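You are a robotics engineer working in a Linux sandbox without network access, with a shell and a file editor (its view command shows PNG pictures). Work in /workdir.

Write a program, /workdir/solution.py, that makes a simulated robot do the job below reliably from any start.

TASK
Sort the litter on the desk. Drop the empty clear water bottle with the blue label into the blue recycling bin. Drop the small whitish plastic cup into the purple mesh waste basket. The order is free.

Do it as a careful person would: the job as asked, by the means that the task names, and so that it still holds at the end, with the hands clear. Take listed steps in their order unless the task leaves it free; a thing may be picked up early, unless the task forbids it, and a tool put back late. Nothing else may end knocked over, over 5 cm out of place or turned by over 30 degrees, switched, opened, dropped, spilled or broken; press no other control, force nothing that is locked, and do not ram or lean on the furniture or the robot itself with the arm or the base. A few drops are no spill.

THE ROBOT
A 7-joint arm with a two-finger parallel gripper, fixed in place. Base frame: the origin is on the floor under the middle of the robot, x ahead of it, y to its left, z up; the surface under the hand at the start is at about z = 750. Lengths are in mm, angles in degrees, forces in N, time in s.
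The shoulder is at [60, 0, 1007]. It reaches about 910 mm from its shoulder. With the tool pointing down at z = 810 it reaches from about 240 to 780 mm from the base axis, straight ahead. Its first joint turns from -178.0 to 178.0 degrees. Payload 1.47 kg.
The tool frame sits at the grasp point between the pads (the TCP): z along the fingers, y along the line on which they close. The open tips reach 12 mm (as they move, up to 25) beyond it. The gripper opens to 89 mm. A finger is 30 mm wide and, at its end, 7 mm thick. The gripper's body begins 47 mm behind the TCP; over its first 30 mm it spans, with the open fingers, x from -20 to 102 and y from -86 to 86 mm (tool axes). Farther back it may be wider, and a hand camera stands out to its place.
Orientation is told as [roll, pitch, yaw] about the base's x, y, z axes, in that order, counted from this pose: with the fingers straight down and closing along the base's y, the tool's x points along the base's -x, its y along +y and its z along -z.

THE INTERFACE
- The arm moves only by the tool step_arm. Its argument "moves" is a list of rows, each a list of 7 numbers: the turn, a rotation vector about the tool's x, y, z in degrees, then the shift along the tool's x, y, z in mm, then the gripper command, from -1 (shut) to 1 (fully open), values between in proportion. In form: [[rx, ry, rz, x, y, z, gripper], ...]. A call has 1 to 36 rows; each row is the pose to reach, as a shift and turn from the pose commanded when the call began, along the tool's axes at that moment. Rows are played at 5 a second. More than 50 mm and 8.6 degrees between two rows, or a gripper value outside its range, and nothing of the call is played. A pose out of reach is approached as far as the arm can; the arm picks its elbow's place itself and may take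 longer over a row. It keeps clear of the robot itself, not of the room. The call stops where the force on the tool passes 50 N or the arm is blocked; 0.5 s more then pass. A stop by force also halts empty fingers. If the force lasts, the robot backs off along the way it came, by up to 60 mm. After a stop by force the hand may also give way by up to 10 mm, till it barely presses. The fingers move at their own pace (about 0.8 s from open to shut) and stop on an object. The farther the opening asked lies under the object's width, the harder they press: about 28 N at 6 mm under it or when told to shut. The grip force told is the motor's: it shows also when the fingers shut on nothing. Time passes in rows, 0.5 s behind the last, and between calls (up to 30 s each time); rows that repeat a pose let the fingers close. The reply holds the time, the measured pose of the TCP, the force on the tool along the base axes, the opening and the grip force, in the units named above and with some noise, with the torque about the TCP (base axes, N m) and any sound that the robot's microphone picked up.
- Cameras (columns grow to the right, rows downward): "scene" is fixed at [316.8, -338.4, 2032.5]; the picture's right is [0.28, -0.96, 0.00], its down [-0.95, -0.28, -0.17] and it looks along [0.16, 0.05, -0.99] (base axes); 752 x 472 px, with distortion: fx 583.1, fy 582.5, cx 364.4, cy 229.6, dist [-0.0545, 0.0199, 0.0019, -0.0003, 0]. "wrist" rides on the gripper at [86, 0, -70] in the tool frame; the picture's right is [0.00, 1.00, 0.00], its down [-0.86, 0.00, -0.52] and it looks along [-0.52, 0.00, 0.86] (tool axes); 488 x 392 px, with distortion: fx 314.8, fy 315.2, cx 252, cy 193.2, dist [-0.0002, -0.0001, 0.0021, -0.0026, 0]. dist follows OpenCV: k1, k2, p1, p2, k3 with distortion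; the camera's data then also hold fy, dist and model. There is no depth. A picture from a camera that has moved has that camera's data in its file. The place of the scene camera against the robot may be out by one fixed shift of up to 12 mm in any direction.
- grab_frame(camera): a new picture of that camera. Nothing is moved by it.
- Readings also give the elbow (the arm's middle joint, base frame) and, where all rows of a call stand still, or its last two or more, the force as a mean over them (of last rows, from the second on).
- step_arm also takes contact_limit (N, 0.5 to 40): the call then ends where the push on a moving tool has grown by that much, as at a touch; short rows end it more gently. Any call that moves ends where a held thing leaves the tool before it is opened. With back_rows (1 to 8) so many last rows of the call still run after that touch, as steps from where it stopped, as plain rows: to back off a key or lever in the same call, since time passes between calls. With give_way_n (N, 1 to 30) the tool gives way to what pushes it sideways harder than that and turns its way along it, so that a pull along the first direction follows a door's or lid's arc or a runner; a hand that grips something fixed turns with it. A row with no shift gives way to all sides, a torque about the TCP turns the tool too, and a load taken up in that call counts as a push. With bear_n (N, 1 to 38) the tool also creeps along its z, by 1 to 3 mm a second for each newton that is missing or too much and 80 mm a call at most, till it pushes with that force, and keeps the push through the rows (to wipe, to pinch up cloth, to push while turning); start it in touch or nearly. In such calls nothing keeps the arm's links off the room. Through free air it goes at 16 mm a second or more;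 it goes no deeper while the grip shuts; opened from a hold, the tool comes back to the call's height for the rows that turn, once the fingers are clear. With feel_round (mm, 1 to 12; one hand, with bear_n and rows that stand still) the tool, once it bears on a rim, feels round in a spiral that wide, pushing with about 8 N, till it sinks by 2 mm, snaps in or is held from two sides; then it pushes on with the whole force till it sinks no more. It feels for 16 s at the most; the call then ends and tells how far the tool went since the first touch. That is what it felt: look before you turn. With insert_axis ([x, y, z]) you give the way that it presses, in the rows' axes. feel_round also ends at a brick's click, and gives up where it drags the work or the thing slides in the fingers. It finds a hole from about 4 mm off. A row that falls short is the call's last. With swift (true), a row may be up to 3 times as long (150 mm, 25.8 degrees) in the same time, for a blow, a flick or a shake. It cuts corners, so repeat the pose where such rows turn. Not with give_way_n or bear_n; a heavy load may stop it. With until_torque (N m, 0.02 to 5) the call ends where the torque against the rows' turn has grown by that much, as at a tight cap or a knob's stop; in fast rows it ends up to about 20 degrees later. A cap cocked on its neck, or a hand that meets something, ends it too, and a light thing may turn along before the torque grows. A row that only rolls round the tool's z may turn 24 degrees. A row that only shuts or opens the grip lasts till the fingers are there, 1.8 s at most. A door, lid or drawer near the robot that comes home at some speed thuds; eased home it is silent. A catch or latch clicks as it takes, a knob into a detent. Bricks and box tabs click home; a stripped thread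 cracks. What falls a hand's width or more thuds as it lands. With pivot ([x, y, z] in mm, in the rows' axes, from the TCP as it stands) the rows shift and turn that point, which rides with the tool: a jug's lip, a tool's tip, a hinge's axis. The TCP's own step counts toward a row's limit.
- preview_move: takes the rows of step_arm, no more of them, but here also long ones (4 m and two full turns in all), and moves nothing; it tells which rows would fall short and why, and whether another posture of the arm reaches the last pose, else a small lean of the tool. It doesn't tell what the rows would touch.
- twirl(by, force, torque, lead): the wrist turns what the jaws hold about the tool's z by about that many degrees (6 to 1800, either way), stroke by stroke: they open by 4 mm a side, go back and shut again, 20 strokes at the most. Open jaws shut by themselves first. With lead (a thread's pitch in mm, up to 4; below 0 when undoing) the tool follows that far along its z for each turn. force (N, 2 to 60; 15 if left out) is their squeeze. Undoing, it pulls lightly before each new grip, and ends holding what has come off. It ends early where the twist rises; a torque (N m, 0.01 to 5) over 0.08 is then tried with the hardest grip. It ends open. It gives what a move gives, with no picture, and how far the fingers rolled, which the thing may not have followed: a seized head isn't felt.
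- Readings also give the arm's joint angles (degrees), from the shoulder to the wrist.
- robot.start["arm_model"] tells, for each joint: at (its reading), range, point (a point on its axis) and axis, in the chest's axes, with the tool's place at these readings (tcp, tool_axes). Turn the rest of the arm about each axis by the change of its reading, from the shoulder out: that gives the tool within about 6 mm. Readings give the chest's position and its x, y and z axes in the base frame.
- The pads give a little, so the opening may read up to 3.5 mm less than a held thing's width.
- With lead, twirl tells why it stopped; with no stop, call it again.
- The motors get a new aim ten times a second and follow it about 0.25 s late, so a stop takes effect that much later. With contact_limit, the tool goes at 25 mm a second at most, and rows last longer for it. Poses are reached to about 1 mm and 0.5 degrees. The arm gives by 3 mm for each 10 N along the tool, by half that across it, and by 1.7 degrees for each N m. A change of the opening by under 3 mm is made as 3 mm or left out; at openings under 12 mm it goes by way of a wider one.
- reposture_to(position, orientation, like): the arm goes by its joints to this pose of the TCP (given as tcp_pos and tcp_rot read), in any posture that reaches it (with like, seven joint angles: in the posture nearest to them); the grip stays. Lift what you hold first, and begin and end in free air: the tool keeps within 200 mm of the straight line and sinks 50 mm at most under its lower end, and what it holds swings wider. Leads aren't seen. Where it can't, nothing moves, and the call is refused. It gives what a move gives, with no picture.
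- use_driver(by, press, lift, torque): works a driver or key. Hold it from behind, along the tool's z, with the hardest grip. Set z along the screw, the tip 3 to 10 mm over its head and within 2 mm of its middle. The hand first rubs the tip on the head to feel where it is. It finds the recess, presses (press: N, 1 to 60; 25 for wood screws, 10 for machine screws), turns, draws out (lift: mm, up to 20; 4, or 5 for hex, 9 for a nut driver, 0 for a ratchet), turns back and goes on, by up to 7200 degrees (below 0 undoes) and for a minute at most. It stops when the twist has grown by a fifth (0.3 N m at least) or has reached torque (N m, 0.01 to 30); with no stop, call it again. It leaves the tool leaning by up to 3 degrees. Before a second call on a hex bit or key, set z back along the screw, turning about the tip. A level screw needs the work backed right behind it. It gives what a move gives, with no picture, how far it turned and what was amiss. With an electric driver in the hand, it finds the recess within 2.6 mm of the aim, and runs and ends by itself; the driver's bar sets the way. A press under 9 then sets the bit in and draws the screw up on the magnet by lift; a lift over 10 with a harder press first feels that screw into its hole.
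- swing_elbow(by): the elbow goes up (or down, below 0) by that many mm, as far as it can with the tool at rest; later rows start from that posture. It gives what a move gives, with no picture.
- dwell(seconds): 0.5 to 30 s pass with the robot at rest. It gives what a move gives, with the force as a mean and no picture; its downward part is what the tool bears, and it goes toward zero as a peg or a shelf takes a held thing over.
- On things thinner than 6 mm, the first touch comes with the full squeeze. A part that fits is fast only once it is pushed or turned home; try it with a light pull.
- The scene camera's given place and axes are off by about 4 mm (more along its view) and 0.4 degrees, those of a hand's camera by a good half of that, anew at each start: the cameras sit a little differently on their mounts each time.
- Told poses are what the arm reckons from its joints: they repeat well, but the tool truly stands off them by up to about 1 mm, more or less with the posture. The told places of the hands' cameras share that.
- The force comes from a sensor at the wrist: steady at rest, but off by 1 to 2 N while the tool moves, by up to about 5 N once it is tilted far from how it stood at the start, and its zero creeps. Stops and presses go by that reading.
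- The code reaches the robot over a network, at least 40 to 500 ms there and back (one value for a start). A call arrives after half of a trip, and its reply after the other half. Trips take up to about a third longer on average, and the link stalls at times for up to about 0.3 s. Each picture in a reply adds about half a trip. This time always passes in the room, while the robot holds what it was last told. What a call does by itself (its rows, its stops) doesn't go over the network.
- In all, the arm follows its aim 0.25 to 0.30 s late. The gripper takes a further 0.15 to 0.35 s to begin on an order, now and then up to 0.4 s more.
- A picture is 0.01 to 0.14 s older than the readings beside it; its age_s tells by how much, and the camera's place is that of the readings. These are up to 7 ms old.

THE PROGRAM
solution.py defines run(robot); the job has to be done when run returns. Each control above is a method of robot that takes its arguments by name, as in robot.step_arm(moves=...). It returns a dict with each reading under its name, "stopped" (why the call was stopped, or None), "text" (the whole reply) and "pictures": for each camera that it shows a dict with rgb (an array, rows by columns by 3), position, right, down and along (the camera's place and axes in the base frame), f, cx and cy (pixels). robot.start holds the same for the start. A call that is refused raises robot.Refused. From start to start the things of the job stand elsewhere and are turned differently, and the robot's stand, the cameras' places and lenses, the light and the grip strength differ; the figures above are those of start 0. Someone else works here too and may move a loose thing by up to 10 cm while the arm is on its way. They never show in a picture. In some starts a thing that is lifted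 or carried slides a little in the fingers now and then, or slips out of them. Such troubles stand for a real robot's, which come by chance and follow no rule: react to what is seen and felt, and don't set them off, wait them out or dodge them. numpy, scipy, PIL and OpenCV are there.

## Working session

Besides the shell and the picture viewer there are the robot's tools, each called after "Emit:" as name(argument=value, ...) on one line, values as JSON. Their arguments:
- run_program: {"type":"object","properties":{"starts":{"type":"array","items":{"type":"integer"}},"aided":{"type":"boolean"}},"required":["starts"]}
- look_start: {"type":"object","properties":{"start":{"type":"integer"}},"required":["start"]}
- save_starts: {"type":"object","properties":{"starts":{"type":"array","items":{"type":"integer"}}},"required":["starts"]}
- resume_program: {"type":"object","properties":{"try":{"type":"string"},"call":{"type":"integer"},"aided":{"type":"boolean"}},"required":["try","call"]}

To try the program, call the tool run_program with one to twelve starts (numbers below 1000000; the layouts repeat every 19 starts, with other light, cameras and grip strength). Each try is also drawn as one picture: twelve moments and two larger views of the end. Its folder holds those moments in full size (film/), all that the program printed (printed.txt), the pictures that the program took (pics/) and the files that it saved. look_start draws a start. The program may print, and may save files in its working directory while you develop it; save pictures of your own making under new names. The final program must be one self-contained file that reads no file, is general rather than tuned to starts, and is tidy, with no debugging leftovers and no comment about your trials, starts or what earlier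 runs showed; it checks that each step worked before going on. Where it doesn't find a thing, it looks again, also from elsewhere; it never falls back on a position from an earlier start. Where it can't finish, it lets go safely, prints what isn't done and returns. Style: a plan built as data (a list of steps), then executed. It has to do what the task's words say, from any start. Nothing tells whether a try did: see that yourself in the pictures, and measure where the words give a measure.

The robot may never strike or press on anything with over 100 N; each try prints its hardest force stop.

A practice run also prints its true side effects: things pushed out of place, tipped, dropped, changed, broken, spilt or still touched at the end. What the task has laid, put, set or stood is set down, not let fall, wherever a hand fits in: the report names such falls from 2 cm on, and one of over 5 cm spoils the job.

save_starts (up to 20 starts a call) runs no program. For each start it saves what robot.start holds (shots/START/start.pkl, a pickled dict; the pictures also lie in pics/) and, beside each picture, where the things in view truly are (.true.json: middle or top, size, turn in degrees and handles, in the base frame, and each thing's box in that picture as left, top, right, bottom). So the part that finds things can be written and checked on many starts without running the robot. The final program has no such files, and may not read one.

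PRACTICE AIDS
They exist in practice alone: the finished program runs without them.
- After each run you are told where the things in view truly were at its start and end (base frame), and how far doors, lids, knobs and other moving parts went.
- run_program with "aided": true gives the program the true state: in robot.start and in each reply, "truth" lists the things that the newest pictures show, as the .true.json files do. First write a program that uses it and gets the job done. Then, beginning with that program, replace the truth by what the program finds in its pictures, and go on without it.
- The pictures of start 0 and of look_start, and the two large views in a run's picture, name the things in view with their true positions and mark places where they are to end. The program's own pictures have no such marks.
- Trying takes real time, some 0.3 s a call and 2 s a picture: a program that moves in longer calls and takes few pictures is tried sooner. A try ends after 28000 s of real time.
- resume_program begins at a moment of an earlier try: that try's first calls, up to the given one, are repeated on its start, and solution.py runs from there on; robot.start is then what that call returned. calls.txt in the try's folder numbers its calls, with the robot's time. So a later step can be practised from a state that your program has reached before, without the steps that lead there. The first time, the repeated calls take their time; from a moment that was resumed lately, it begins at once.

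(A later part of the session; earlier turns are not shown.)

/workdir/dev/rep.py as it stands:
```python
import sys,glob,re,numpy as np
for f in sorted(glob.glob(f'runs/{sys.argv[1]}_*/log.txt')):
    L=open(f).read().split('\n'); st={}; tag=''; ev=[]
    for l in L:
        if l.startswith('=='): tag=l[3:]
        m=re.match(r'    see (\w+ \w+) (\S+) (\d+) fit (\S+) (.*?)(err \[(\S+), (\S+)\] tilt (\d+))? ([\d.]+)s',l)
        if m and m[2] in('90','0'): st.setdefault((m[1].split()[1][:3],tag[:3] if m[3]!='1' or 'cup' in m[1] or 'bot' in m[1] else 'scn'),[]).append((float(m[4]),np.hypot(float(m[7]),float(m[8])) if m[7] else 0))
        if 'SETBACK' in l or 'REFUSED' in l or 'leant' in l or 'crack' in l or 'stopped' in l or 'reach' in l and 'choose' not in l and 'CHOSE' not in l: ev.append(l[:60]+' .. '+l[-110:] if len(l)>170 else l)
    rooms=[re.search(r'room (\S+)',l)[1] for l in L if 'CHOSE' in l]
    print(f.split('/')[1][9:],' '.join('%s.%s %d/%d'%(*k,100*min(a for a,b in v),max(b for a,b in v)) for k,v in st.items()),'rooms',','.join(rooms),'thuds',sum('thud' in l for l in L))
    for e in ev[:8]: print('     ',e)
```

```bash
cd /workdir && cat dev/src/3_*.py dev/src/4_*.py dev/src/5_*.py
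```

```text
# ---------------------------------------------------------------- the arm's geometry
# A pose is (x, y, z, lean, roll, spin). At zero angles the fingers point down and the camera is
# on the side away from the robot; lean tips the fingers outward, roll tips them sideways.

SHOULDER = np.array([60.0, 0.0, 1007.0])
WRIST_BEHIND, WRIST_ASIDE, WRIST_REACH = 247.0, 76.0, 625.0
FULL_OPEN = 89.0
FINGERS_DOWN = np.diag([1.0, -1.0, -1.0])
READING_ZERO = np.diag([-1.0, 1.0, -1.0])
PALM_BOXES = (((-22, 22), (-86, 86), (-110, -47)), ((-65, 40), (-60, 60), (-150, -85)),
              ((40, 115), (-28, 28), (-125, -50)))
# Balls round the forearm, as (back from the wrist, along the wrist's axis, radius), and round
# the last link, as (back from the TCP, radius).
FOREARM_BALLS = np.array([(350, 0, 60), (280, 0, 48), (230, 0, 48), (180, 0, 48), (140, -25, 42),
                          (105, -55, 36), (70, -75, 33), (35, -82, 33), (0, -75, 40),
                          (0, -35, 42), (0, 0, 46)], float)
FLANGE_BALLS = np.array([(150, 44), (200, 44), (250, 44)], float)


def box_points(*spans):
    return combinations(*(np.linspace(low, high, int(abs(high - low) / 25) + 2) for low, high in spans))


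PALM = np.vstack([box_points(*box) for box in PALM_BOXES])


def finger_points(opening, side):
    inner, tip = side * opening / 2, 25 - 13 * (opening / FULL_OPEN) ** 2
    return np.vstack([box_points((-15, 15), (inner, inner + side * 8), (-25, tip)),
                      box_points((-18, 18), (inner, inner + side * 28), (-47, -25))])


def hand_points(opening):
    return np.vstack([PALM, finger_points(opening, -1), finger_points(opening, 1)])


def cylindrical(poses):
    """The poses with (x, y) given as (distance from the shoulder, azimuth)."""
    x, y = poses[..., :1] - SHOULDER[0], poses[..., 1:2]
    return np.concatenate([np.hypot(x, y), np.degrees(np.arctan2(y, x)), poses[..., 2:]], -1)


def cartesian(poses):
    poses = np.asarray(poses, float)
    radius, azimuth = poses[..., :1], np.radians(poses[..., 1:2])
    return np.concatenate([SHOULDER[0] + radius * np.cos(azimuth), radius * np.sin(azimuth), poses[..., 2:]], -1)


def facing(positions):
    return Rotation.from_rotvec(cylindrical(positions)[:, 1:2] * UP, degrees=True)


def frames_of(poses):
    """The tool's axes, as columns, for each pose."""
    turn = Rotation.from_euler("YXZ", poses[:, 3:] * (-1, 1, 1), degrees=True)
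    return (facing(poses) * turn).as_matrix() @ FINGERS_DOWN


def poses_of(positions, frames):
    turn = facing(positions).inv() * Rotation.from_matrix(frames @ FINGERS_DOWN)
    return np.hstack([positions, turn.as_euler("YXZ", degrees=True) * (-1, 1, 1)])


def placed(points, positions, frames):
    """Points of the tool's frame in the base frame, for each place of the tool."""
    return positions[:, None] + points @ frames.transpose(0, 2, 1)


def between(starts, goals, count):
    """Even steps from poses to poses, swinging round the shoulder."""
    return cartesian(np.linspace(cylindrical(starts), cylindrical(goals), count + 1)[1:])


def at_height(poses, height):
    """The poses at another height, leaning out more where they would be out of reach."""
    poses = np.array(poses, float)
    poses[..., 2] = height
    radius, rise = cylindrical(poses)[..., 0], poses[..., 2] - SHOULDER[2]
    while True:
        sin, cos = np.sin(np.radians(poses[..., 3])), np.cos(np.radians(poses[..., 3]))
        stretch = np.hypot(radius - WRIST_BEHIND * sin - WRIST_ASIDE * cos,
                           rise + WRIST_BEHIND * cos - WRIST_ASIDE * sin)
        short = (stretch > WRIST_REACH) & (poses[..., 3] < 75)
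        if not short.any():
            return poses
        poses[..., 3] += short


class Kinematics:
    """The arm's joint model, for many postures at once."""

    def __init__(self, start):
        model, chest = start["arm_model"], np.array(start["chest axes"], float)
        origin = np.array(start["chest position"], float)
        self.zero = np.array(model["at"], float)
        self.limits = np.array(model["range"], float).T + [[5], [-5]]
        self.points = origin + np.array(model["point"]) @ chest
        self.axes = unit(np.array(model["axis"]) @ chest)
        self.tcp = origin + np.array(model["tcp"]) @ chest
        self.tool = (np.array(model["tool_axes"]) @ chest).T

    def forward(self, joints):
        """Each joint's point and axis, and the tool's position and frame."""
        turn, shift = np.tile(np.eye(3), (len(joints), 1, 1)), np.zeros((len(joints), 3))
        points, axes = [], []
        for point, axis, angle in zip(self.points, self.axes, (joints - self.zero).T):
            points.append(turn @ point + shift)
            axes.append(turn @ axis)
            turn = turn @ Rotation.from_rotvec(angle[:, None] * axis, degrees=True).as_matrix()
            shift = points[-1] - turn @ point
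        return np.stack(points, 1), np.stack(axes, 1), turn @ self.tcp + shift, turn @ self.tool

    def inverse(self, poses, joints, rounds):
        """The nearest postures that reach the poses, and by how much they miss."""
        frames, lever = frames_of(poses), 300.0
        for _ in range(rounds):
            points, axes, tcp, tool = self.forward(joints)
            twist = Rotation.from_matrix(frames @ tool.transpose(0, 2, 1)).as_rotvec()
            error = np.hstack([poses[:, :3] - tcp, lever * twist])
            rates = np.concatenate([np.cross(axes, tcp[:, None] - points), lever * axes], 2)
            damped = rates.transpose(0, 2, 1) @ rates + 100 * np.eye(6)
            change = np.degrees(rates @ np.linalg.solve(damped, error[..., None]))[..., 0]
            change /= np.maximum(np.abs(change).max(1, keepdims=True) / 15, 1)
            joints = np.clip(joints + change, *self.limits)
        return joints, np.linalg.norm(error, axis=1)

    def postures(self, poses, swivel=0.0):
        """Elbow-up postures for the poses, with the elbow swivelled to the left by some degrees."""
        joints = np.tile([0.0, -10, 0, 90, 0, 70, 0], (len(poses), 1))
        joints[:, 0] = cylindrical(poses)[:, 1] + swivel
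        joints[:, 2], joints[:, 6] = -swivel, -poses[:, 5]
        return self.inverse(poses, joints, 25)[0]

    def balls(self, joints, carried):
        """Centres and radii of balls that cover the arm, followed by points that ride with the tool."""
        points, axes, tcp, tool = self.forward(joints)
        forearm = points[:, 4:5] + (FOREARM_BALLS[:, :2] * (-1, 1)) @ axes[:, 4:6]
        flange = tcp[:, None] - FLANGE_BALLS[:, :1] * tool[:, None, :, 2]
        radii = np.concatenate([FOREARM_BALLS[:, 2], FLANGE_BALLS[:, 1], np.zeros(len(carried))])
        return np.concatenate([forearm, flange, placed(carried, tcp, tool)], 1), radii

    def room(self, routes, joints, carried, obstacles):
        """The least gap to the obstacles along each route of poses; -inf if it is out of reach."""
        room = np.full(len(joints), 100.0)
        for poses in np.concatenate([between(a, b, 10) for a, b in zip(routes, routes[1:])]):
            joints, miss = self.inverse(poses, joints, 5)
            centres, radii = self.balls(joints, carried)
            for body in obstacles:
                room = np.minimum(room, (body.distance(centres) - radii).min(1))
            room[miss > 3] = -np.inf
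        return room


# ---------------------------------------------------------------- grasps and drops

SAFE_HEIGHT = 1140.0
STAND_OFF = 52.0
LEAST_ROOM, AMPLE_ROOM = 4.0, 40.0
CUP_TAPER = np.radians(7.0)


@dataclass(frozen=True)
class Grip:
    """How the fingers take a thing: from an opening, through narrower ones, until it is firm."""

    opening: float
    steps: tuple
    firm: float


WALL_GRIP = Grip(34.0, (14.0, 0.0), 10.0)
CUP_GRIP = Grip(86.0, (64.0, 61.0, 58.0, 55.0, 52.0, 49.0, 46.0), 1.5)
BOTTLE_GRIP = Grip(86.0, (65.0, 56.0, 53.0), 4.0)


def tool_frames(closing, pointing, pitch):
    """Frames from the closing line and the fingers' direction, pitched about that line."""
    pointing = Rotation.from_rotvec(closing * pitch, degrees=True).apply(pointing)
    return np.stack([np.cross(closing, pointing), closing, pointing], -1)


def level_directions(heading):
    return np.hstack([np.cos(np.radians(heading)), np.sin(np.radians(heading)), 0 * heading])


def wall_grasps(cup):
    """Pinches of a standing cup's wall, which bears a firm grip where the whole cup would crack."""
    heading, side, pitch = combinations(range(0, 360, 15), (-1, 1), range(-30, 31, 15)).T[..., None]
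    out = level_directions(heading)
    sin, cos = np.sin(CUP_TAPER), np.cos(CUP_TAPER)
    frames = tool_frames(side * (cos * out - sin * UP), -cos * UP - sin * out, pitch)
    return cup.origin + 36 * UP + 29.5 * out, frames, 0.8 * np.abs(pitch[:, 0])


def top_grasps(cup):
    """Grasps across the foot of a cup that stands upside down."""
    heading, pitch = combinations(range(0, 360, 15), (-15, 0, 15)).T[..., None]
    frames = tool_frames(level_directions(heading), np.tile(-UP, (len(pitch), 1)), pitch)
    return cup.origin + 26 * UP + 0 * pitch, frames, 0.8 * np.abs(pitch[:, 0])


def side_grasps(body, places):
    """Grasps across a lying thing, at places along its axis."""
    choices = combinations(places, (-1, 1), range(-30, 31, 10), range(-60, 61, 15))
    place, side, roll, pitch = choices.T[..., None]
    level = unit(body.axis * (1, 1, 0))
    rolled = Rotation.from_rotvec(level * roll, degrees=True)
    frames = tool_frames(side * rolled.apply(np.cross(UP, level)), rolled.apply(-UP), pitch)
    positions = body.origin + place * body.axis - (2 + 0.2 * np.abs(roll)) * frames[..., 2]
    return positions, frames, (0.4 * np.abs(roll) + 0.15 * np.abs(pitch) + 0.2 * np.abs(place))[:, 0]


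def grasps(body):
    """The grip for a thing, the poses that take it, and how awkward each of them is."""
    if body.kind is BOTTLE:
        grip, (positions, frames, cost) = BOTTLE_GRIP, side_grasps(body, (-70, -12, 10))
    elif body.axis[2] > 0.5:
        grip, (positions, frames, cost) = WALL_GRIP, wall_grasps(body)
    elif body.axis[2] < -0.5:
        grip, (positions, frames, cost) = CUP_GRIP, top_grasps(body)
    else:
        grip, (positions, frames, cost) = CUP_GRIP, side_grasps(body, (-10,))
    poses, palm = poses_of(positions, frames), placed(PALM, positions, frames)
    usable = ((np.abs(poses[:, 5]) < 150) & (body.distance(palm).min(1) > 8)
              & (palm[..., 2].min(1) > DESK + 40)
              & (placed(hand_points(grip.opening), positions, frames)[..., 2].min(1) > DESK + 3))
    return grip, poses[usable], (cost + 0.06 * np.abs(poses[:, 5]))[usable]


def standing_off(poses, distance=STAND_OFF):
    """The poses drawn back along the fingers."""
    frames = frames_of(poses)
    back = poses_of(poses[:, :3] - distance * frames[..., 2], frames)
    return at_height(back, back[:, 2])


def clear_of_rims(poses, load):
    """The poses at the height where the hand and its load pass over the containers."""
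    hang = -placed(load, 0 * poses[:, :3], frames_of(poses))[..., 2].min(1)
    return at_height(poses, np.maximum(SAFE_HEIGHT, DESK + BIN.profile[-1][0] + 45 + hang))


def drops(container, load):
    """Poses that hold the load in the container's mouth, its gap to the rim, and their cost."""
    height, radius = container.kind.profile[-1]
    lean, spin, depth, short = combinations(range(30, 81, 10), (-60, -30, 0, 30, 60), (70, 35, 0), (0, 30)).T
    poses = np.column_stack([np.tile(container.origin, (len(lean), 1)), lean, 0 * lean, spin])
    aims = cartesian(cylindrical(poses) - np.outer(short, np.eye(6)[0]))[:, :2]
    for _ in range(3):
        points = placed(load, poses[:, :3], frames_of(poses))
        poses[:, :2] += aims - (points.min(1) + points.max(1))[:, :2] / 2
        poses[:, 2] += DESK + height - depth - points[..., 2].min(1)
    points = placed(load, poses[:, :3], frames_of(poses))
    gap = radius - np.linalg.norm(points[..., :2] - container.origin[:2], axis=2).max(1)
    return poses, gap, 0.1 * lean + 0.08 * np.abs(spin) - 0.12 * depth + 0.2 * short


def choose(room, cost, purpose):
    """The candidate with the best balance of room and cost."""
    merit = np.where(room >= LEAST_ROOM, np.minimum(room, AMPLE_ROOM) - cost, -np.inf)
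    if not np.isfinite(merit).any():
        raise Setback(f"no room to {purpose}")
    return int(np.argmax(merit))


# ---------------------------------------------------------------- the robot

SPOKES = unit(combinations(*[(-1, 0, 1)] * 3))


class Arm:
    """The robot's controls, with a check after each move."""

    def __init__(self, robot):
        self.robot, self.reading = robot, robot.start
        self.model = Kinematics(robot.start)
        self.opening = FULL_OPEN
        self.grip = None  # how the fingers take the thing that is being fetched
        self.load = None  # points on the held thing, in the tool's frame

    @property
    def frame(self):
        return Rotation.from_euler("xyz", self.reading["tcp_rot"], degrees=True).as_matrix() @ READING_ZERO

    @property
    def pose(self):
        return poses_of(np.array([self.reading["tcp_pos"]], float), self.frame[None])[0]

    def starts(self, count):
        """The present pose and posture, as the start of many routes."""
        return np.tile(self.pose, (count, 1)), np.tile(self.reading["joint angles"], (count, 1))

    def is_at(self, pose):
        turn = Rotation.from_matrix(self.frame.T @ frames_of(pose[None])[0])
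        return np.linalg.norm(self.pose[:3] - pose[:3]) < 5 and np.degrees(turn.magnitude()) < 3

    def play(self, turns, shifts, **options):
        """Play rows at the present opening."""
        rows = np.column_stack([turns, shifts, np.full(len(turns), 2 * self.opening / FULL_OPEN - 1)])
        self.reading = self.robot.step_arm(moves=rows.tolist(), **options)
        stopped = self.reading["stopped"]
        if stopped and "left the tool" not in stopped:
            raise Setback(f"the arm was stopped: {stopped}")

    def move(self, goal, pace=45.0, **options):
        """Go to a pose in rows of about so many mm."""
        for _ in range(4):
            pose, frame = self.pose, self.frame
            path = np.linalg.norm(np.diff(between(pose, goal, 50)[:, :3], axis=0), axis=1).max() * 50
            turn = np.abs(cylindrical(goal) - cylindrical(pose))[[1, 3, 4, 5]].sum()
            rows = between(pose, goal, int(max(path / pace, turn / 7)) + 1)[:36]
            turns = Rotation.from_matrix(frame.T @ frames_of(rows)).as_rotvec(degrees=True)
            self.play(turns, (rows[:, :3] - pose[:3]) @ frame, **options)
            self.check_hold()
            if self.is_at(goal):
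                return
        raise Setback("the hand did not reach its pose")

    def set_opening(self, opening):
        self.opening = opening
        self.play(np.zeros((1, 3)), np.zeros((1, 3)))

    @property
    def squeeze(self):
        """The force on what lies between the fingers; none if they have met."""
        return self.reading["finger_force"] if self.reading["gripper_width"] > 3.5 else 0.0

    def tighten(self):
        """Close the fingers step by step until the grip is firm; tell whether they hold anything."""
        for opening in self.grip.steps:
            if opening < self.opening and self.squeeze < self.grip.firm:
                self.set_opening(opening)
        return self.squeeze > 1.0

    def check_hold(self):
        """If a held thing has slid or the grip has slackened, let it settle and grip it again."""
        if self.load is not None and (self.reading["stopped"] or self.squeeze < self.grip.firm / 2):
            self.reading = self.robot.dwell(seconds=1.0)
            if not self.tighten():
                self.load = None
                raise Setback("it slipped out of the fingers")

    def let_go(self, opening):
        self.load = None
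        self.set_opening(opening)

    def rise(self):
        """Go straight up to where the hand passes over everything."""
        goal = clear_of_rims(self.pose[None], PALM if self.load is None else self.load)[0]
        if goal[2] > self.pose[2] + 5:
            self.move(goal)

    def swing_to(self, pose, posture=None):
        """Go to a pose high over the desk, and into a known posture."""
        self.rise()
        posture = self.model.postures(pose[None])[0] if posture is None else posture
        reading = Rotation.from_matrix(frames_of(pose[None])[0] @ READING_ZERO).as_euler("xyz", degrees=True)
        try:
            self.reading = self.robot.reposture_to(position=pose[:3].tolist(), orientation=reading.tolist(),
                                                   like=posture.tolist())
        except self.robot.Refused:
            self.unwind()
        if not self.is_at(pose):
            self.move(pose)

    def unwind(self):
        """Turn the camera back to the outside, the way that takes the last joint from its limit."""
        if abs(self.pose[5]) > 150:
            way = -np.sign(self.reading["joint angles"][6]) or 1.0
            self.play(np.outer(way * np.arange(8, 81, 8), UP), np.zeros((10, 3)))

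    def photograph(self, camera):
        """A picture, with groups of points whose hulls cover what the robot hides in it."""
        width = self.reading["gripper_width"]
        parts = [finger_points(width, side) for side in (-1, 1)]
        parts += [] if self.load is None else [self.load]
        parts += [] if camera == "wrist" else [box_points(*box) for box in PALM_BOXES]
        covers = [self.pose[:3] + (part[:, None] + 3 * SPOKES).reshape(-1, 3) @ self.frame.T for part in parts]
        if camera != "wrist":
            centres, radii = self.model.balls(self.starts(1)[1], np.empty((0, 3)))
            covers += [centre + (radius + 15) * SPOKES for centre, radius in zip(centres[0], radii)]
        return self.robot.grab_frame(camera=camera)["pictures"][camera], covers
```

```bash
cd /workdir && cat dev/src/6_*.py dev/src/7_*.py dev/src/9_dev.py
```

```text
# ---------------------------------------------------------------- the actions

# Rounds of viewpoints, as (distance from the shoulder, azimuth, height, lean).
SWEEPS = (((420, -48, 1300, 48), (420, -15, 1300, 42), (420, 20, 1300, 42),
           (370, 35, 1150, 25), (370, 0, 1150, 25), (370, -35, 1150, 25)),
          ((560, -42, 1230, 45), (560, -12, 1230, 42), (560, 15, 1230, 42), (520, 42, 1200, 35),
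           (400, 50, 1140, 25), (400, 17, 1140, 25), (400, -17, 1140, 25), (400, -50, 1140, 25)))
SWIVELS = (-35.0, 0.0, 35.0)


class Sorter:
    """The actions of the job. Each raises Setback unless it has worked."""

    def __init__(self, robot):
        self.arm = Arm(robot)
        self.white = None          # the desk's colour in the wrist camera
        self.bodies = {}           # what stands on the desk, by kind
        self.surveyed = None       # the views of the last survey, and the things found in them
        self.backdrops = {}        # by kind of litter: the desk as it was without it
        self.overview = {}         # the containers as the scene camera last showed them
        self.loose = [BOTTLE, CUP]  # litter that is not yet known to be put away
        self.ruled_out = []        # sightings that did not bear a closer look
        self.way_in = None         # the poses high over, just off and at the grasp

    def others(self, kind):
        return [body for body in self.bodies.values() if body.kind is not kind]

    def search(self, kind, views):
        return Search(kind, views, self.others(kind), self.backdrops.get(kind))

    def view(self):
        picture, covers = self.arm.photograph("wrist")
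        return View(picture, self.white, covers)

    def sweep(self, viewpoints):
        shots = []
        for viewpoint in viewpoints:
            self.arm.swing_to(cartesian((*viewpoint, 0, 0)))
            shots.append(self.arm.photograph("wrist"))
        if self.white is None:
            self.white = desk_colour([picture for picture, _ in shots])
        return [View(picture, self.white, covers) for picture, covers in shots]

    def survey(self, kinds, needed):
        """Look over the desk, and again from other viewpoints if a needed thing is missing."""
        views = []
        for viewpoints in SWEEPS:
            views += self.sweep(viewpoints)
            self.bodies = {}
            for kind in kinds:
                body = self.search(kind, views).best(DESK_AREA, 4.0, self.ruled_out)
                if body is not None:
                    self.bodies[kind] = body
            missing = [kind.name for kind in needed if kind not in self.bodies]
            if not missing:
                self.surveyed, self.overview = (views, list(self.bodies.values())), {}
                self.follow_containers()
                return
        self.ruled_out = []
        raise Setback(f"the {missing[0]} is nowhere to be seen")

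    def follow_containers(self):
        """Shift each container by as much as the scene camera shows it to have moved."""
        picture, covers = self.arm.photograph("scene")
        view = View(picture, desk_colour([picture]), covers)
        for kind in CONTAINERS:
            known = self.bodies[kind]
            seen = Search(kind, [view]).best(area_round(known), 4.0)
            if seen is not None:
                shift = seen.origin - self.overview.setdefault(kind, seen).origin
                if np.linalg.norm(shift) > 15:
                    self.bodies[kind], self.overview[kind] = replace(known, origin=known.origin + shift), seen

    def look_down_on(self, body, height, short=40.0):
        radius, azimuth = cylindrical(body.origin)[:2]
        radius = max(radius - short, 300)
        lean = min((radius - 260) / 5, 30)
        self.arm.swing_to(at_height(cartesian((radius, azimuth, 0, lean, 0, 0)), height))

    def watch(self, kind, rests=None):
        """Find a thing again near its last place, until two pictures agree that it lies still."""
        area, last = area_round(self.bodies[kind]), None
        for _ in range(6):
            body = self.search(kind, [self.view()]).best(area, 3.0, rests=rests)
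            if body is not None and last is not None and body.gap(last) < 8:
                self.bodies[kind] = body
                return body
            last = body
        raise Setback(f"lost sight of the {kind.name}")

    def find(self, litter, container):
        """Find the litter, both containers and whatever other litter is still about."""
        self.arm.let_go(FULL_OPEN)
        self.survey((*CONTAINERS, *self.loose), needed=(*CONTAINERS, litter))

    def way_to_grasp(self, litter):
        """The poses that lead from high over the litter down to it, and the posture to start in."""
        self.arm.grip, poses, cost = grasps(self.bodies[litter])
        swivel = np.repeat(SWIVELS, len(poses))
        poses, cost = np.tile(poses, (len(SWIVELS), 1)), np.tile(cost, len(SWIVELS))
        route = np.stack([at_height(standing_off(poses, 200), SAFE_HEIGHT), standing_off(poses), poses])
        joints = self.arm.model.postures(route[0], swivel)
        room = self.arm.model.room(route, joints, hand_points(self.arm.grip.opening), self.others(litter))
        best = choose(room, cost + 0.1 * np.abs(swivel), f"take the {litter.name}")
        return route[:, best], joints[best]

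    def approach(self, litter, container):
        """Look at the litter from above, choose a grasp and stop just short of it."""
        self.arm.let_go(FULL_OPEN)
        self.look_down_on(self.bodies[litter], SAFE_HEIGHT)
        self.ruled_out.append(self.bodies[litter].origin)
        self.watch(litter)
        self.ruled_out.pop()
        self.backdrops.setdefault(litter, Search(litter, *self.surveyed))
        self.follow_containers()
        self.way_in, posture = self.way_to_grasp(litter)
        self.arm.swing_to(self.way_in[0], posture)
        self.arm.move(self.way_in[1])

    def grasp(self, litter, container):
        """Correct the grasp by a close look, feel the way down to it and close until it is firm."""
        self.follow_containers()
        planned = self.bodies[litter]
        body = self.watch(litter, [planned.rest])
        if body.gap(planned) > 25:
            raise Setback(f"the {litter.name} has moved")
        self.arm.grip, poses, _ = grasps(body)
        change = np.abs(poses - self.way_in[2]).sum(1)
        here, joints = self.arm.starts(len(poses))
        route = np.stack([here, standing_off(poses), poses])
        room = self.arm.model.room(route, joints, hand_points(self.arm.grip.opening), self.others(litter))
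        best = choose(np.where(change < 70, room, -np.inf), 2 * change, f"take the {litter.name}")
        self.way_in[1:] = route[1:, best]
        self.arm.opening = self.arm.grip.opening
        self.arm.move(self.way_in[1])
        self.arm.move(self.way_in[2], pace=20.0, contact_limit=4.0)
        if not self.arm.tighten():
            raise Setback("the fingers closed on nothing")
        self.arm.load = (body.surface() - self.arm.pose[:3]) @ self.arm.frame

    def lift(self, litter, container):
        """Go back out the way the hand came in."""
        self.arm.move(self.way_in[1], pace=30.0)
        self.arm.move(self.way_in[0])

    def way_to_drop(self, litter, container):
        """The poses that lead from here, over the rims, down into the container's mouth."""
        poses, gap, cost = drops(self.bodies[container], self.arm.load)
        here, joints = self.arm.starts(len(poses))
        route = np.stack([here, clear_of_rims(poses, self.arm.load), poses])
        carried = np.vstack([hand_points(FULL_OPEN), self.arm.load])
        room = self.arm.model.room(route, joints, carried, self.others(litter))
        return route[1:, choose(np.minimum(room, gap), cost, f"reach into the {container.name}")]

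    def carry(self, litter, container):
        """Take the litter to above its container."""
        over, _ = self.way_to_drop(litter, container)
        self.arm.move(over)

    def release(self, litter, container):
        """See that the container is still there, lower the litter into its mouth and let go."""
        self.follow_containers()
        over, inside = self.way_to_drop(litter, container)
        self.arm.move(over)
        self.arm.move(inside, pace=20.0, contact_limit=5.0)
        self.arm.let_go(FULL_OPEN)
        self.arm.move(over)

    def confirm(self, litter, container):
        """See the litter lying in its container."""
        self.arm.let_go(FULL_OPEN)
        for height, short in ((1170, 40), (1230, 90)):
            self.look_down_on(self.bodies[container], height, short)
            if holds_something(self.bodies[container], self.view()):
                self.loose.remove(litter)
                return
        raise Setback(f"the {litter.name} is not in the {container.name}")

    def back_off(self):
        """After a setback: free the fingers unless they hold something, and go up."""
        if self.arm.load is None and self.arm.grip is not None:
            self.arm.let_go(max(self.arm.opening, self.arm.grip.opening))
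        self.arm.rise()

    def put_back(self):
        """Set a held thing down where it was taken from."""
        if self.arm.load is not None:
            self.arm.swing_to(self.way_in[0])
            self.arm.move(self.way_in[1])
            with suppress(Setback):  # touching the desk early is as good as arriving
                self.arm.move(self.way_in[2], pace=20.0, contact_limit=4.0)
            self.arm.let_go(self.arm.grip.opening)
            self.arm.move(self.way_in[1])


# ---------------------------------------------------------------- the plan

CHORES = ((CUP, BASKET), (BOTTLE, BIN))
# Each action, the one to go back to if it fails with the hand empty, and how often it may fail.
ROUTINE = ((Sorter.find, Sorter.find, 2),
           (Sorter.approach, Sorter.find, 4),
           (Sorter.grasp, Sorter.approach, 5),
           (Sorter.lift, Sorter.find, 5),
           (Sorter.carry, Sorter.confirm, 4),
           (Sorter.release, Sorter.confirm, 3),
           (Sorter.confirm, Sorter.find, 5))


@dataclass(frozen=True)
class Step:
    action: Callable
    fallback: Callable
    retries: int
    litter: Kind
    container: Kind


def make_plan():
    return [Step(*entry, litter, container) for litter, container in CHORES for entry in ROUTINE]


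def attempt(robot, action, *arguments):
    """Do an action; tell what went wrong, or None."""
    try:
        action(*arguments)
    except (Setback, robot.Refused) as trouble:
        return str(trouble)
    return None


def execute(robot, sorter, plan):
    """Work through the plan, going back after a setback and giving a chore up after too many."""
    setbacks = [0] * len(plan)
    index = 0
    while index < len(plan):
        step = plan[index]
        trouble = attempt(robot, step.action, sorter, step.litter, step.container)
        if trouble is None:
            index += 1
            continue
        print(f"{step.action.__name__} ({step.litter.name}): {trouble}")
        setbacks[index] += 1
        attempt(robot, sorter.back_off)
        chore = {other.action: place for place, other in enumerate(plan) if other.litter is step.litter}
        if setbacks[index] > step.retries:
            attempt(robot, sorter.put_back)
            index = max(chore.values()) + 1
        else:
            index = chore[step.fallback if sorter.arm.load is None else Sorter.carry]


def run(robot):
    sorter = Sorter(robot)
    execute(robot, sorter, make_plan())
    attempt(robot, sorter.arm.swing_to, cartesian((380, 0, 1280, 25, 0, 0)))
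    for litter, container in CHORES:
        state = "NOT DONE: could not get the" if litter in sorter.loose else "Done: dropped the"
        print(f"{state} {litter.name} into the {container.name}.")


# ======== practice wrapper
import pickle as _pk, time as _time
_LOG = open('log.txt', 'w')
def log(*a): print(*a, file=_LOG, flush=True)
_STD = ('clock','tcp_pos','tcp_rot','contact_force','torque','gripper_width','finger_force','joint angles','elbow','chest position','chest axes','mean force',"joints allow a turn about the tool's z of")
class _Spy:
    def __init__(s, robot): s.r = robot; s.start = robot.start; s.Refused = robot.Refused; s.n = 0; s.T = {t['name']: t for t in robot.start.get('truth', [])}; s.shots = []; s.last = robot.start
    def __getattr__(s, name):
        def call(**kw):
            s.n += 1
            try: rep = getattr(s.r, name)(**kw)
            except s.Refused as e: log(s.n, name, 'REFUSED', e); raise
            for t in rep.get('truth', []): s.T[t['name']] = t
            if name == 'grab_frame':
                s.shots.append(dict(n=s.n, cam=kw['camera'], tag=_TAG[0], pic=rep['pictures'][kw['camera']], T=dict(s.T), reading={k: v for k, v in s.last.items() if k not in ('pictures', 'truth')}, load=_S[0].arm.load))
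            else:
                s.last = rep
                log(s.n, name[:4], rep['clock'], np.round(rep['tcp_pos']).astype(int).tolist(), 'J', np.round(rep['joint angles']).astype(int).tolist(), 'F', rep['contact_force'], 'w', rep['gripper_width'], 'f', rep['finger_force'], *[l for l in rep['text'].split('\n') if l.split(':')[0] not in _STD])
            return rep
        return call
_TAG = ['']; _S = [None]; _SPY = [None]
_NAME = {CUP: 'plastic cup', BOTTLE: 'empty water bottle', BIN: 'recycling bin', BASKET: 'waste basket'}
_br = Search.best_resting
def _best_resting(self, rest, *a):
    t0 = _time.process_time(); fit, b = _br(self, rest, *a); t = _SPY[0].T.get(_NAME[self.kind]); err = ''
    if t and b is not None: err = 'err %s tilt %s' % ((b.origin - (30 * b.axis if self.kind is BOTTLE else 0) - t['centre'])[:2].round().tolist(), t['tilt'])
    log('    see', self.kind.name, rest[1], len(self.views), 'fit %.2f' % fit, b and (b.origin[:2].round().tolist(), round(np.degrees(np.arctan2(b.axis[1], b.axis[0])))), err, '%.1fs' % (_time.process_time() - t0))
    return fit, b
Search.best_resting = _best_resting
_ch = choose
def choose(room, cost, purpose):
    log('    choose', purpose, len(room), 'max room %.0f' % room.max()); k = _ch(room, cost, purpose); log('    CHOSE', purpose, 'room %.0f cost %.0f' % (room[k], cost[k])); return k
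_at = attempt
def attempt(robot, action, *a):
    if _S[0] is None: _S[0] = a[0]
    _TAG[0] = action.__name__; log('==', action.__name__); r = _at(robot, action, *a)
    if r: log('SETBACK', action.__name__, r, *[(t['centre'], t['yaw'], t['tilt']) for t in [_SPY[0].T.get(_NAME[a[1]])] if t] if len(a) > 1 else '')
    if action.__name__ == 'approach' and not r: log('    way', _S[0].way_in.round().tolist())
    return r
_run = run
def run(robot):
    _SPY[0] = _Spy(robot)
    try: _run(_SPY[0])
    finally: _pk.dump(dict(shots=_SPY[0].shots, white=_S[0].white), open('shots.pkl', 'wb'))
```

Emit:
run_program(starts=[107,110,111,112,113,114,115,116,117,118], aided=true)

```text
start 107: the program ran to its end; ended at 126 s after 92 calls; force stops 0; side effects: none; picture: runs/020_start107/film.png
truly, at the start (base frame, mm): empty water bottle middle [610.0, 219.0, 781.0], turned 89.0 degrees; recycling bin middle [488.0, -76.0, 885.0], turned -115.0 degrees; plastic cup middle [414.0, 228.0, 790.0], turned 89.0 degrees; waste basket middle [525.0, -495.0, 872.0], turned 0.0 degrees
truly, at the end (base frame, mm): empty water bottle middle [508.0, -89.0, 859.0], turned 17.0 degrees; recycling bin middle [488.0, -76.0, 885.0], turned -115.0 degrees; plastic cup middle [554.0, -508.0, 794.0], turned -10.0 degrees; waste basket middle [525.0, -495.0, 872.0], turned 0.0 degrees
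truly, parts that move: small power strip switch turns from -12 (shut) to 12 (open) degrees: 12 at the start, 12 to 12 on the way, 12 at the end; fan rotor turns from 0 (shut) to 360 (open) degrees: -0 at the start, -0 to -0 on the way, -0 at the end; fan head turns from -6 (shut) to 35 (open) degrees: -0.3 at the start, -0.3 to -0.3 on the way, -0.3 at the end; fan speed dial turns from 0 (shut) to 90 (open) degrees: 0 at the start, 0 to 0 on the way, 0 at the end; fan clip lever turns from 0 (shut) to 26 (open) degrees: -0 at the start, -0 to -0 on the way, -0 at the end
grasp (plastic cup): the plastic cup has moved
Done: dropped the plastic cup into the waste basket.
Done: dropped the water bottle into the recycling bin.

start 110: the program ran to its end; ended at 122 s after 91 calls; force stops 0; side effects: none; picture: runs/020_start110/film.png
truly, at the start (base frame, mm): empty water bottle middle [610.0, 219.0, 781.0], turned 89.0 degrees; recycling bin middle [560.0, -150.0, 885.0], turned -90.0 degrees; plastic cup middle [338.0, -156.0, 790.0], turned 142.0 degrees; waste basket middle [482.0, -542.0, 872.0], turned 176.0 degrees
truly, at the end (base frame, mm): empty water bottle middle [572.0, -153.0, 851.0], turned 11.0 degrees; recycling bin middle [560.0, -150.0, 885.0], turned -90.0 degrees; plastic cup middle [457.0, -581.0, 794.0], turned 171.0 degrees; waste basket middle [482.0, -542.0, 872.0], turned 176.0 degrees
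truly, parts that move: fan rotor turns from 0 (shut) to 360 (open) degrees: -0 at the start, -0 to -0 on the way, -0 at the end; fan head turns from -6 (shut) to 35 (open) degrees: -0.3 at the start, -0.3 to -0.3 on the way, -0.3 at the end; fan speed dial turns from 0 (shut) to 90 (open) degrees: 0 at the start, 0 to 0 on the way, 0 at the end; fan clip lever turns from 0 (shut) to 26 (open) degrees: -0 at the start, -0 to -0 on the way, -0 at the end; small power strip switch turns from -12 (shut) to 12 (open) degrees: 12 at the start, 12 to 12 on the way, 12 at the end
grasp (plastic cup): the plastic cup has moved
Done: dropped the plastic cup into the waste basket.
Done: dropped the water bottle into the recycling bin.

start 111: the program ran to its end; ended at 121 s after 80 calls; force stops 0; side effects: none; picture: runs/020_start111/film.png
truly, at the start (base frame, mm): empty water bottle middle [610.0, 219.0, 781.0], turned 89.0 degrees; recycling bin middle [540.0, -71.0, 885.0], turned -175.0 degrees; plastic cup middle [335.0, -84.0, 790.0], turned -149.0 degrees; waste basket middle [464.0, -353.0, 872.0], turned 73.0 degrees
truly, at the end (base frame, mm): empty water bottle middle [551.0, -78.0, 851.0], turned 7.0 degrees; recycling bin middle [540.0, -71.0, 885.0], turned -175.0 degrees; plastic cup middle [443.0, -393.0, 794.0], turned -76.0 degrees; waste basket middle [464.0, -353.0, 872.0], turned 73.0 degrees
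truly, parts that move: fan rotor turns from 0 (shut) to 360 (open) degrees: -0 at the start, -0 to -0 on the way, -0 at the end; fan head turns from -6 (shut) to 35 (open) degrees: -0.3 at the start, -0.3 to -0.3 on the way, -0.3 at the end; fan speed dial turns from 0 (shut) to 90 (open) degrees: 0 at the start, 0 to 0 on the way, 0 at the end; fan clip lever turns from 0 (shut) to 26 (open) degrees: -0 at the start, -0 to -0 on the way, -0 at the end; small power strip switch turns from -12 (shut) to 12 (open) degrees: 12 at the start, 12 to 12 on the way, 12 at the end
Done: dropped the plastic cup into the waste basket.
Done: dropped the water bottle into the recycling bin.

start 112: the program ran to its end; ended at 150 s after 91 calls; force stops 0; side effects: none; picture: runs/020_start112/film.png
truly, at the start (base frame, mm): empty water bottle middle [710.0, 169.0, 781.0], turned 89.0 degrees; recycling bin middle [610.0, -311.0, 885.0], turned -4.0 degrees; plastic cup middle [389.0, -28.0, 790.0], turned -56.0 degrees; waste basket middle [587.0, -627.0, 872.0], turned -18.0 degrees
truly, at the end (base frame, mm): empty water bottle middle [607.0, -318.0, 840.0], turned 24.0 degrees; recycling bin middle [610.0, -311.0, 885.0], turned -4.0 degrees; plastic cup middle [633.0, -628.0, 794.0], turned -133.0 degrees; waste basket middle [587.0, -627.0, 872.0], turned -18.0 degrees
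truly, parts that move: fan rotor turns from 0 (shut) to 360 (open) degrees: -0 at the start, -0 to -0 on the way, -0 at the end; fan head turns from -6 (shut) to 35 (open) degrees: -0.3 at the start, -0.3 to -0.3 on the way, -0.3 at the end; fan speed dial turns from 0 (shut) to 90 (open) degrees: 0 at the start, 0 to 0 on the way, 0 at the end; fan clip lever turns from 0 (shut) to 26 (open) degrees: -0 at the start, -0 to -0 on the way, -0 at the end; small power strip switch turns from -12 (shut) to 12 (open) degrees: 12 at the start, 12 to 12 on the way, 12 at the end
grasp (plastic cup): the plastic cup has moved
Done: dropped the plastic cup into the waste basket.
Done: dropped the water bottle into the recycling bin.

start 113: the program ran to its end; ended at 130 s after 79 calls; force stops 0; side effects: none; picture: runs/020_start113/film.png
truly, at the start (base frame, mm): empty water bottle middle [610.0, 169.0, 781.0], turned 89.0 degrees; recycling bin middle [491.0, -256.0, 885.0], turned -171.0 degrees; plastic cup middle [388.0, 159.0, 790.0], turned 45.0 degrees; waste basket middle [524.0, -519.0, 872.0], turned 0.0 degrees
truly, at the end (base frame, mm): empty water bottle middle [501.0, -263.0, 849.0], turned -2.0 degrees; recycling bin middle [491.0, -256.0, 885.0], turned -171.0 degrees; plastic cup middle [561.0, -502.0, 794.0], turned -21.0 degrees; waste basket middle [524.0, -519.0, 872.0], turned 0.0 degrees
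truly, parts that move: fan rotor turns from 0 (shut) to 360 (open) degrees: -0 at the start, -0 to -0 on the way, -0 at the end; fan head turns from -6 (shut) to 35 (open) degrees: -0.3 at the start, -0.3 to -0.3 on the way, -0.3 at the end; fan speed dial turns from 0 (shut) to 90 (open) degrees: 0 at the start, 0 to 0 on the way, 0 at the end; fan clip lever turns from 0 (shut) to 26 (open) degrees: -0 at the start, -0 to -0 on the way, -0 at the end; small power strip switch turns from -12 (shut) to 12 (open) degrees: 12 at the start, 12 to 12 on the way, 12 at the end
Done: dropped the plastic cup into the waste basket.
Done: dropped the water bottle into the recycling bin.

start 114: the program ran to its end; ended at 117 s after 79 calls; force stops 0; side effects: none; picture: runs/020_start114/film.png
truly, at the start (base frame, mm): empty water bottle middle [660.0, 169.0, 781.0], turned 89.0 degrees; recycling bin middle [610.0, -200.0, 885.0], turned -90.0 degrees; plastic cup middle [442.0, 0.0, 790.0], turned 134.0 degrees; waste basket middle [531.0, -640.0, 872.0], turned 84.0 degrees
truly, at the end (base frame, mm): empty water bottle middle [614.0, -215.0, 850.0], turned 11.0 degrees; recycling bin middle [610.0, -200.0, 885.0], turned -90.0 degrees; plastic cup middle [572.0, -662.0, 794.0], turned 23.0 degrees; waste basket middle [531.0, -640.0, 872.0], turned 84.0 degrees
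truly, parts that move: small power strip switch turns from -12 (shut) to 12 (open) degrees: 12 at the start, 12 to 12 on the way, 12 at the end; fan rotor turns from 0 (shut) to 360 (open) degrees: -0 at the start, -0 to -0 on the way, -0 at the end; fan head turns from -6 (shut) to 35 (open) degrees: -0.3 at the start, -0.3 to -0.3 on the way, -0.3 at the end; fan speed dial turns from 0 (shut) to 90 (open) degrees: 0 at the start, 0 to 0 on the way, 0 at the end; fan clip lever turns from 0 (shut) to 26 (open) degrees: -0 at the start, -0 to -0 on the way, -0 at the end
Done: dropped the plastic cup into the waste basket.
Done: dropped the water bottle into the recycling bin.

start 115: the program ran to its end; ended at 144 s after 79 calls; force stops 0; side effects: none; picture: runs/020_start115/film.png
truly, at the start (base frame, mm): empty water bottle middle [660.0, 219.0, 781.0], turned 89.0 degrees; recycling bin middle [491.0, -268.0, 885.0], turned -162.0 degrees; plastic cup middle [430.0, 249.0, 790.0], turned -149.0 degrees; waste basket middle [607.0, -559.0, 872.0], turned -176.0 degrees
truly, at the end (base frame, mm): empty water bottle middle [495.0, -278.0, 848.0], turned -2.0 degrees; recycling bin middle [491.0, -268.0, 885.0], turned -162.0 degrees; plastic cup middle [596.0, -600.0, 794.0], turned 174.0 degrees; waste basket middle [607.0, -559.0, 872.0], turned -176.0 degrees
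truly, parts that move: small power strip switch turns from -12 (shut) to 12 (open) degrees: 12 at the start, 12 to 12 on the way, 12 at the end; fan rotor turns from 0 (shut) to 360 (open) degrees: -0 at the start, -0 to -0 on the way, -0 at the end; fan head turns from -6 (shut) to 35 (open) degrees: -0.3 at the start, -0.3 to -0.3 on the way, -0.3 at the end; fan speed dial turns from 0 (shut) to 90 (open) degrees: 0 at the start, 0 to 0 on the way, 0 at the end; fan clip lever turns from 0 (shut) to 26 (open) degrees: -0 at the start, -0 to -0 on the way, -0 at the end
Done: dropped the plastic cup into the waste basket.
Done: dropped the water bottle into the recycling bin.

start 116: the program ran to its end; ended at 134 s after 79 calls; force stops 0; side effects: none; picture: runs/020_start116/film.png
truly, at the start (base frame, mm): empty water bottle middle [610.0, 219.0, 781.0], turned 89.0 degrees; recycling bin middle [558.0, 15.0, 885.0], turned 3.0 degrees; plastic cup middle [431.0, 228.0, 790.0], turned 84.0 degrees; waste basket middle [502.0, -555.0, 872.0], turned -106.0 degrees; bottle cap middle [503.0, 219.0, 780.0], turned 89.0 degrees
truly, at the end (base frame, mm): empty water bottle middle [572.0, 20.0, 853.0], turned 60.0 degrees; recycling bin middle [558.0, 15.0, 885.0], turned 3.0 degrees; plastic cup middle [544.0, -573.0, 794.0], turned -99.0 degrees; waste basket middle [502.0, -555.0, 872.0], turned -106.0 degrees
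truly, parts that move: small power strip switch turns from -12 (shut) to 12 (open) degrees: 12 at the start, 12 to 12 on the way, 12 at the end; fan rotor turns from 0 (shut) to 360 (open) degrees: -0 at the start, -0 to -0 on the way, -0 at the end; fan head turns from -6 (shut) to 35 (open) degrees: -0.3 at the start, -0.3 to -0.3 on the way, -0.3 at the end; fan speed dial turns from 0 (shut) to 90 (open) degrees: 0 at the start, 0 to 0 on the way, 0 at the end; fan clip lever turns from 0 (shut) to 26 (open) degrees: -0 at the start, -0 to -0 on the way, -0 at the end
Done: dropped the plastic cup into the waste basket.
Done: dropped the water bottle into the recycling bin.

start 117: the program ran to its end; ended at 132 s after 91 calls; force stops 0; side effects: none; picture: runs/020_start117/film.png
truly, at the start (base frame, mm): empty water bottle middle [610.0, 269.0, 781.0], turned 89.0 degrees; recycling bin middle [497.0, -164.0, 885.0], turned 78.0 degrees; plastic cup middle [397.0, 249.0, 790.0], turned 104.0 degrees; waste basket middle [527.0, -464.0, 872.0], turned -69.0 degrees
truly, at the end (base frame, mm): empty water bottle middle [501.0, -160.0, 839.0], turned -12.0 degrees; recycling bin middle [497.0, -164.0, 885.0], turned 78.0 degrees; plastic cup middle [572.0, -446.0, 794.0], turned -5.0 degrees; waste basket middle [527.0, -464.0, 872.0], turned -69.0 degrees
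truly, parts that move: small power strip switch turns from -12 (shut) to 12 (open) degrees: 12 at the start, 12 to 12 on the way, 12 at the end; fan rotor turns from 0 (shut) to 360 (open) degrees: -0 at the start, -0 to -0 on the way, -0 at the end; fan head turns from -6 (shut) to 35 (open) degrees: -0.3 at the start, -0.3 to -0.3 on the way, -0.3 at the end; fan speed dial turns from 0 (shut) to 90 (open) degrees: 0 at the start, 0 to 0 on the way, 0 at the end; fan clip lever turns from 0 (shut) to 26 (open) degrees: -0 at the start, -0 to -0 on the way, -0 at the end
grasp (plastic cup): the plastic cup has moved
Done: dropped the plastic cup into the waste basket.
Done: dropped the water bottle into the recycling bin.

start 118: the program ran to its end; ended at 125 s after 91 calls; force stops 0; side effects: none; picture: runs/020_start118/film.png
truly, at the start (base frame, mm): empty water bottle middle [710.0, 169.0, 781.0], turned 89.0 degrees; recycling bin middle [629.0, -242.0, 885.0], turned 88.0 degrees; plastic cup middle [398.0, -149.0, 790.0], turned 91.0 degrees; waste basket middle [645.0, -533.0, 872.0], turned 82.0 degrees
truly, at the end (base frame, mm): empty water bottle middle [637.0, -254.0, 852.0], turned 8.0 degrees; recycling bin middle [629.0, -242.0, 885.0], turned 88.0 degrees; plastic cup middle [689.0, -519.0, 794.0], turned 48.0 degrees; waste basket middle [645.0, -533.0, 872.0], turned 82.0 degrees
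truly, parts that move: fan rotor turns from 0 (shut) to 360 (open) degrees: -0 at the start, -0 to -0 on the way, -0 at the end; fan head turns from -6 (shut) to 35 (open) degrees: -0.3 at the start, -0.3 to -0.3 on the way, -0.3 at the end; fan speed dial turns from 0 (shut) to 90 (open) degrees: 0 at the start, 0 to 0 on the way, 0 at the end; fan clip lever turns from 0 (shut) to 26 (open) degrees: -0 at the start, -0 to -0 on the way, -0 at the end; small power strip switch turns from -12 (shut) to 12 (open) degrees: 12 at the start, 12 to 12 on the way, 12 at the end
grasp (plastic cup): the plastic cup has moved
Done: dropped the plastic cup into the waste basket.
Done: dropped the water bottle into the recycling bin.
```

```bash
cd /workdir && python3 dev/rep.py 020 | cut -c1-220 | head -60; grep -h -i -E "left the tool|slid|crack|thud" runs/020_*/log.txt | cut -c1-200 | head -30
```

```text
107 bin.fin 76/2 bas.fin 64/8 bot.fin 45/3 cup.fin 68/1 bin.scn 86/10 bas.scn 78/11 cup.app 80/1 cup.gra 64/4 bot.app 51/3 bot.gra 65/2 rooms 74,100,100,55,55,39,38,38,38 thuds 2
      SETBACK grasp the plastic cup has moved ([445.0, 322.0, 790.0], 90.0, 0)
110 bin.fin 70/1 bas.fin 57/2 bot.fin 38/4 cup.fin 63/3 bin.scn 75/11 bas.scn 60/5 cup.app 78/2 cup.gra 71/1 bot.app 44/2 bot.gra 57/2 rooms 54,29,31,38,38,100,100,42,42 thuds 2
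      SETBACK grasp the plastic cup has moved ([376.0, -211.0, 790.0], 143.0, 0)
111 bin.fin 69/2 bas.fin 62/4 bot.fin 43/2 cup.fin 60/1 bin.scn 84/5 bas.scn 79/6 cup.app 72/1 cup.gra 65/3 bot.app 54/1 bot.gra 56/3 rooms 39,38,38,38,47,44,43,43 thuds 2
      20 reposture_to REFUSED it found no way there; nothing moved
112 bin.fin 71/4 bas.fin 49/3 bot.fin 47/3 cup.fin 68/3 bin.scn 76/5 bas.scn 79/9 cup.app 81/3 cup.gra 56/3 bot.app 51/2 bot.gra 56/1 rooms 100,100,100,43,45,100,100,41,41 thuds 2
      SETBACK grasp the plastic cup has moved ([451.0, -69.0, 790.0], -56.0, 0)
113 bin.fin 74/4 bas.fin 55/4 bot.fin 37/6 cup.fin 66/5 bin.scn 82/3 bas.scn 53/10 cup.app 76/5 cup.gra 57/3 bot.app 42/8 bot.gra 53/4 rooms 96,96,38,38,100,100,40,40 thuds 2
114 bin.fin 70/3 bas.fin 51/4 bot.fin 50/1 cup.fin 64/1 bin.scn 84/5 bas.scn 56/14 cup.app 73/2 cup.gra 65/3 bot.app 57/1 bot.gra 59/1 rooms 96,96,41,55,100,100,41,41 thuds 2
115 bin.fin 77/4 bas.fin 60/1 bot.fin 39/6 cup.fin 65/6 bin.scn 52/9 bas.scn 35/15 cup.app 81/5 cup.gra 67/4 bot.app 48/3 bot.gra 56/3 rooms 79,78,55,55,100,100,40,40 thuds 2
116 bin.fin 75/1 bas.fin 59/6 bot.fin 45/5 cup.fin 67/4 bin.scn 49/5 bas.scn 0/10 cup.app 76/5 cup.gra 67/4 bot.app 56/5 bot.gra 69/5 rooms 56,56,42,56,33,32,38,38 thuds 2
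117 bin.fin 75/3 bas.fin 62/7 bot.fin 49/5 cup.fin 56/3 bin.scn 81/11 bas.scn 76/5 cup.app 74/4 cup.gra 56/3 bot.app 56/6 bot.gra 61/3 rooms 70,66,66,39,39,100,100,42,42 thuds 2
      SETBACK grasp the plastic cup has moved ([431.0, 301.0, 790.0], 104.0, 0)
118 bin.fin 68/2 bas.fin 55/5 bot.fin 49/3 cup.fin 66/2 bin.scn 81/13 bas.scn 45/15 cup.app 75/3 cup.gra 62/2 bot.app 59/2 bot.gra 57/1 rooms 40,42,45,38,38,100,100,42,42 thuds 2
      SETBACK grasp the plastic cup has moved ([423.0, -93.0, 790.0], 91.0, 0)
48 step 70.8 [535, -486, 1044] J [-16, 22, -35, 92, 19, 41, 18] F [0.0, 0.3, -0.6] w 88.6 f 0.0 heard: thud
87 step 119.8 [472, -73, 1078] J [-9, -43, -6, 166, -21, -3, 15] F [0.0, 0.0, 0.1] w 88.9 f 0.0 heard: thud
47 step 64.7 [453, -548, 1038] J [-43, 18, -13, 94, 6, 38, -4] F [0.0, 0.4, 0.0] w 88.8 f 0.0 heard: thud
86 step 116.0 [533, -140, 1093] J [-16, -25, -6, 152, -24, -6, 19] F [0.0, 0.3, 0.1] w 88.8 f 0.0 heard: thud
36 step 58.6 [440, -364, 1039] J [-12, -12, -31, 128, -12, 33, 8] F [0.2, 0.0, 0.9] w 88.9 f 0.1 heard: thud
75 step 113.0 [512, -64, 1093] J [9, -35, -26, 151, -71, 4, 56] F [0.5, -0.5, 1.3] w 88.9 f 0.0 heard: thud
47 step 79.5 [599, -608, 1041] J [-40, 46, -15, 56, 16, 39, 23] F [-0.8, -0.6, -0.5] w 88.8 f 0.0 heard: thud
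86 step 142.3 [581, -294, 1094] J [-22, -4, -10, 132, -19, -9, 16] F [-0.8, -0.7, -0.4] w 88.8 f 0.1 heard: thud
35 step 63.1 [536, -495, 1037] J [-18, 24, -34, 90, 20, 41, -13] F [0.2, -0.3, 0.3] w 88.8 f 0.0 heard: thud
74 step 122.5 [468, -237, 1093] J [-28, -30, -8, 155, -28, -5, 22] F [-0.2, -0.3, 0.2] w 88.8 f 0.0 heard: thud
35 step 55.9 [550, -624, 1043] J [-44, 51, -19, 42, 18, 58, 24] F [0.1, 0.0, -0.2] w 88.9 f 0.1 heard: thud
74 step 110.1 [579, -191, 1093] J [-20, -13, -3, 141, -17, -9, 14] F [0.3, 0.1, 0.1] w 88.9 f 0.1 heard: thud
35 step 68.2 [581, -559, 1043] J [-32, 41, -26, 61, 22, 52, -39] F [-0.1, 0.0, 0.0] w 88.9 f 0.1 heard: thud
74 step 136.4 [466, -245, 1094] J [-28, -30, -9, 154, -29, -4, 23] F [-0.2, -0.1, -0.1] w 88.9 f 0.1 heard: thud
35 step 63.9 [520, -545, 1044] J [-25, 29, -32, 81, 22, 45, 17] F [0.3, -0.4, 0.0] w 88.7 f 0.1 heard: thud
74 step 128.2 [539, 17, 1079] J [0, -27, -5, 155, -27, -9, 22] F [-0.5, -0.3, 1.2] w 88.7 f 0.0 heard: thud
47 step 72.4 [534, -444, 1038] J [-10, 16, -37, 100, 16, 38, -10] F [0.2, 0.2, -0.6] w 88.8 f 0.0 heard: thud
86 step 126.2 [469, -154, 1094] J [-17, -40, -9, 160, -28, 0, 21] F [0.1, 0.4, -0.7] w 88.8 f 0.1 heard: thud
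47 step 65.2 [650, -512, 1037] J [-35, 45, -12, 52, 10, 53, -4] F [-0.2, 0.0, -0.4] w 88.8 f 0.0 heard: thud
86 step 119.1 [604, -231, 1093] J [-24, -6, -3, 134, -19, -9, 17] F [-0.4, -0.5, -0.8] w 88.8 f 0.1 heard: thud
```

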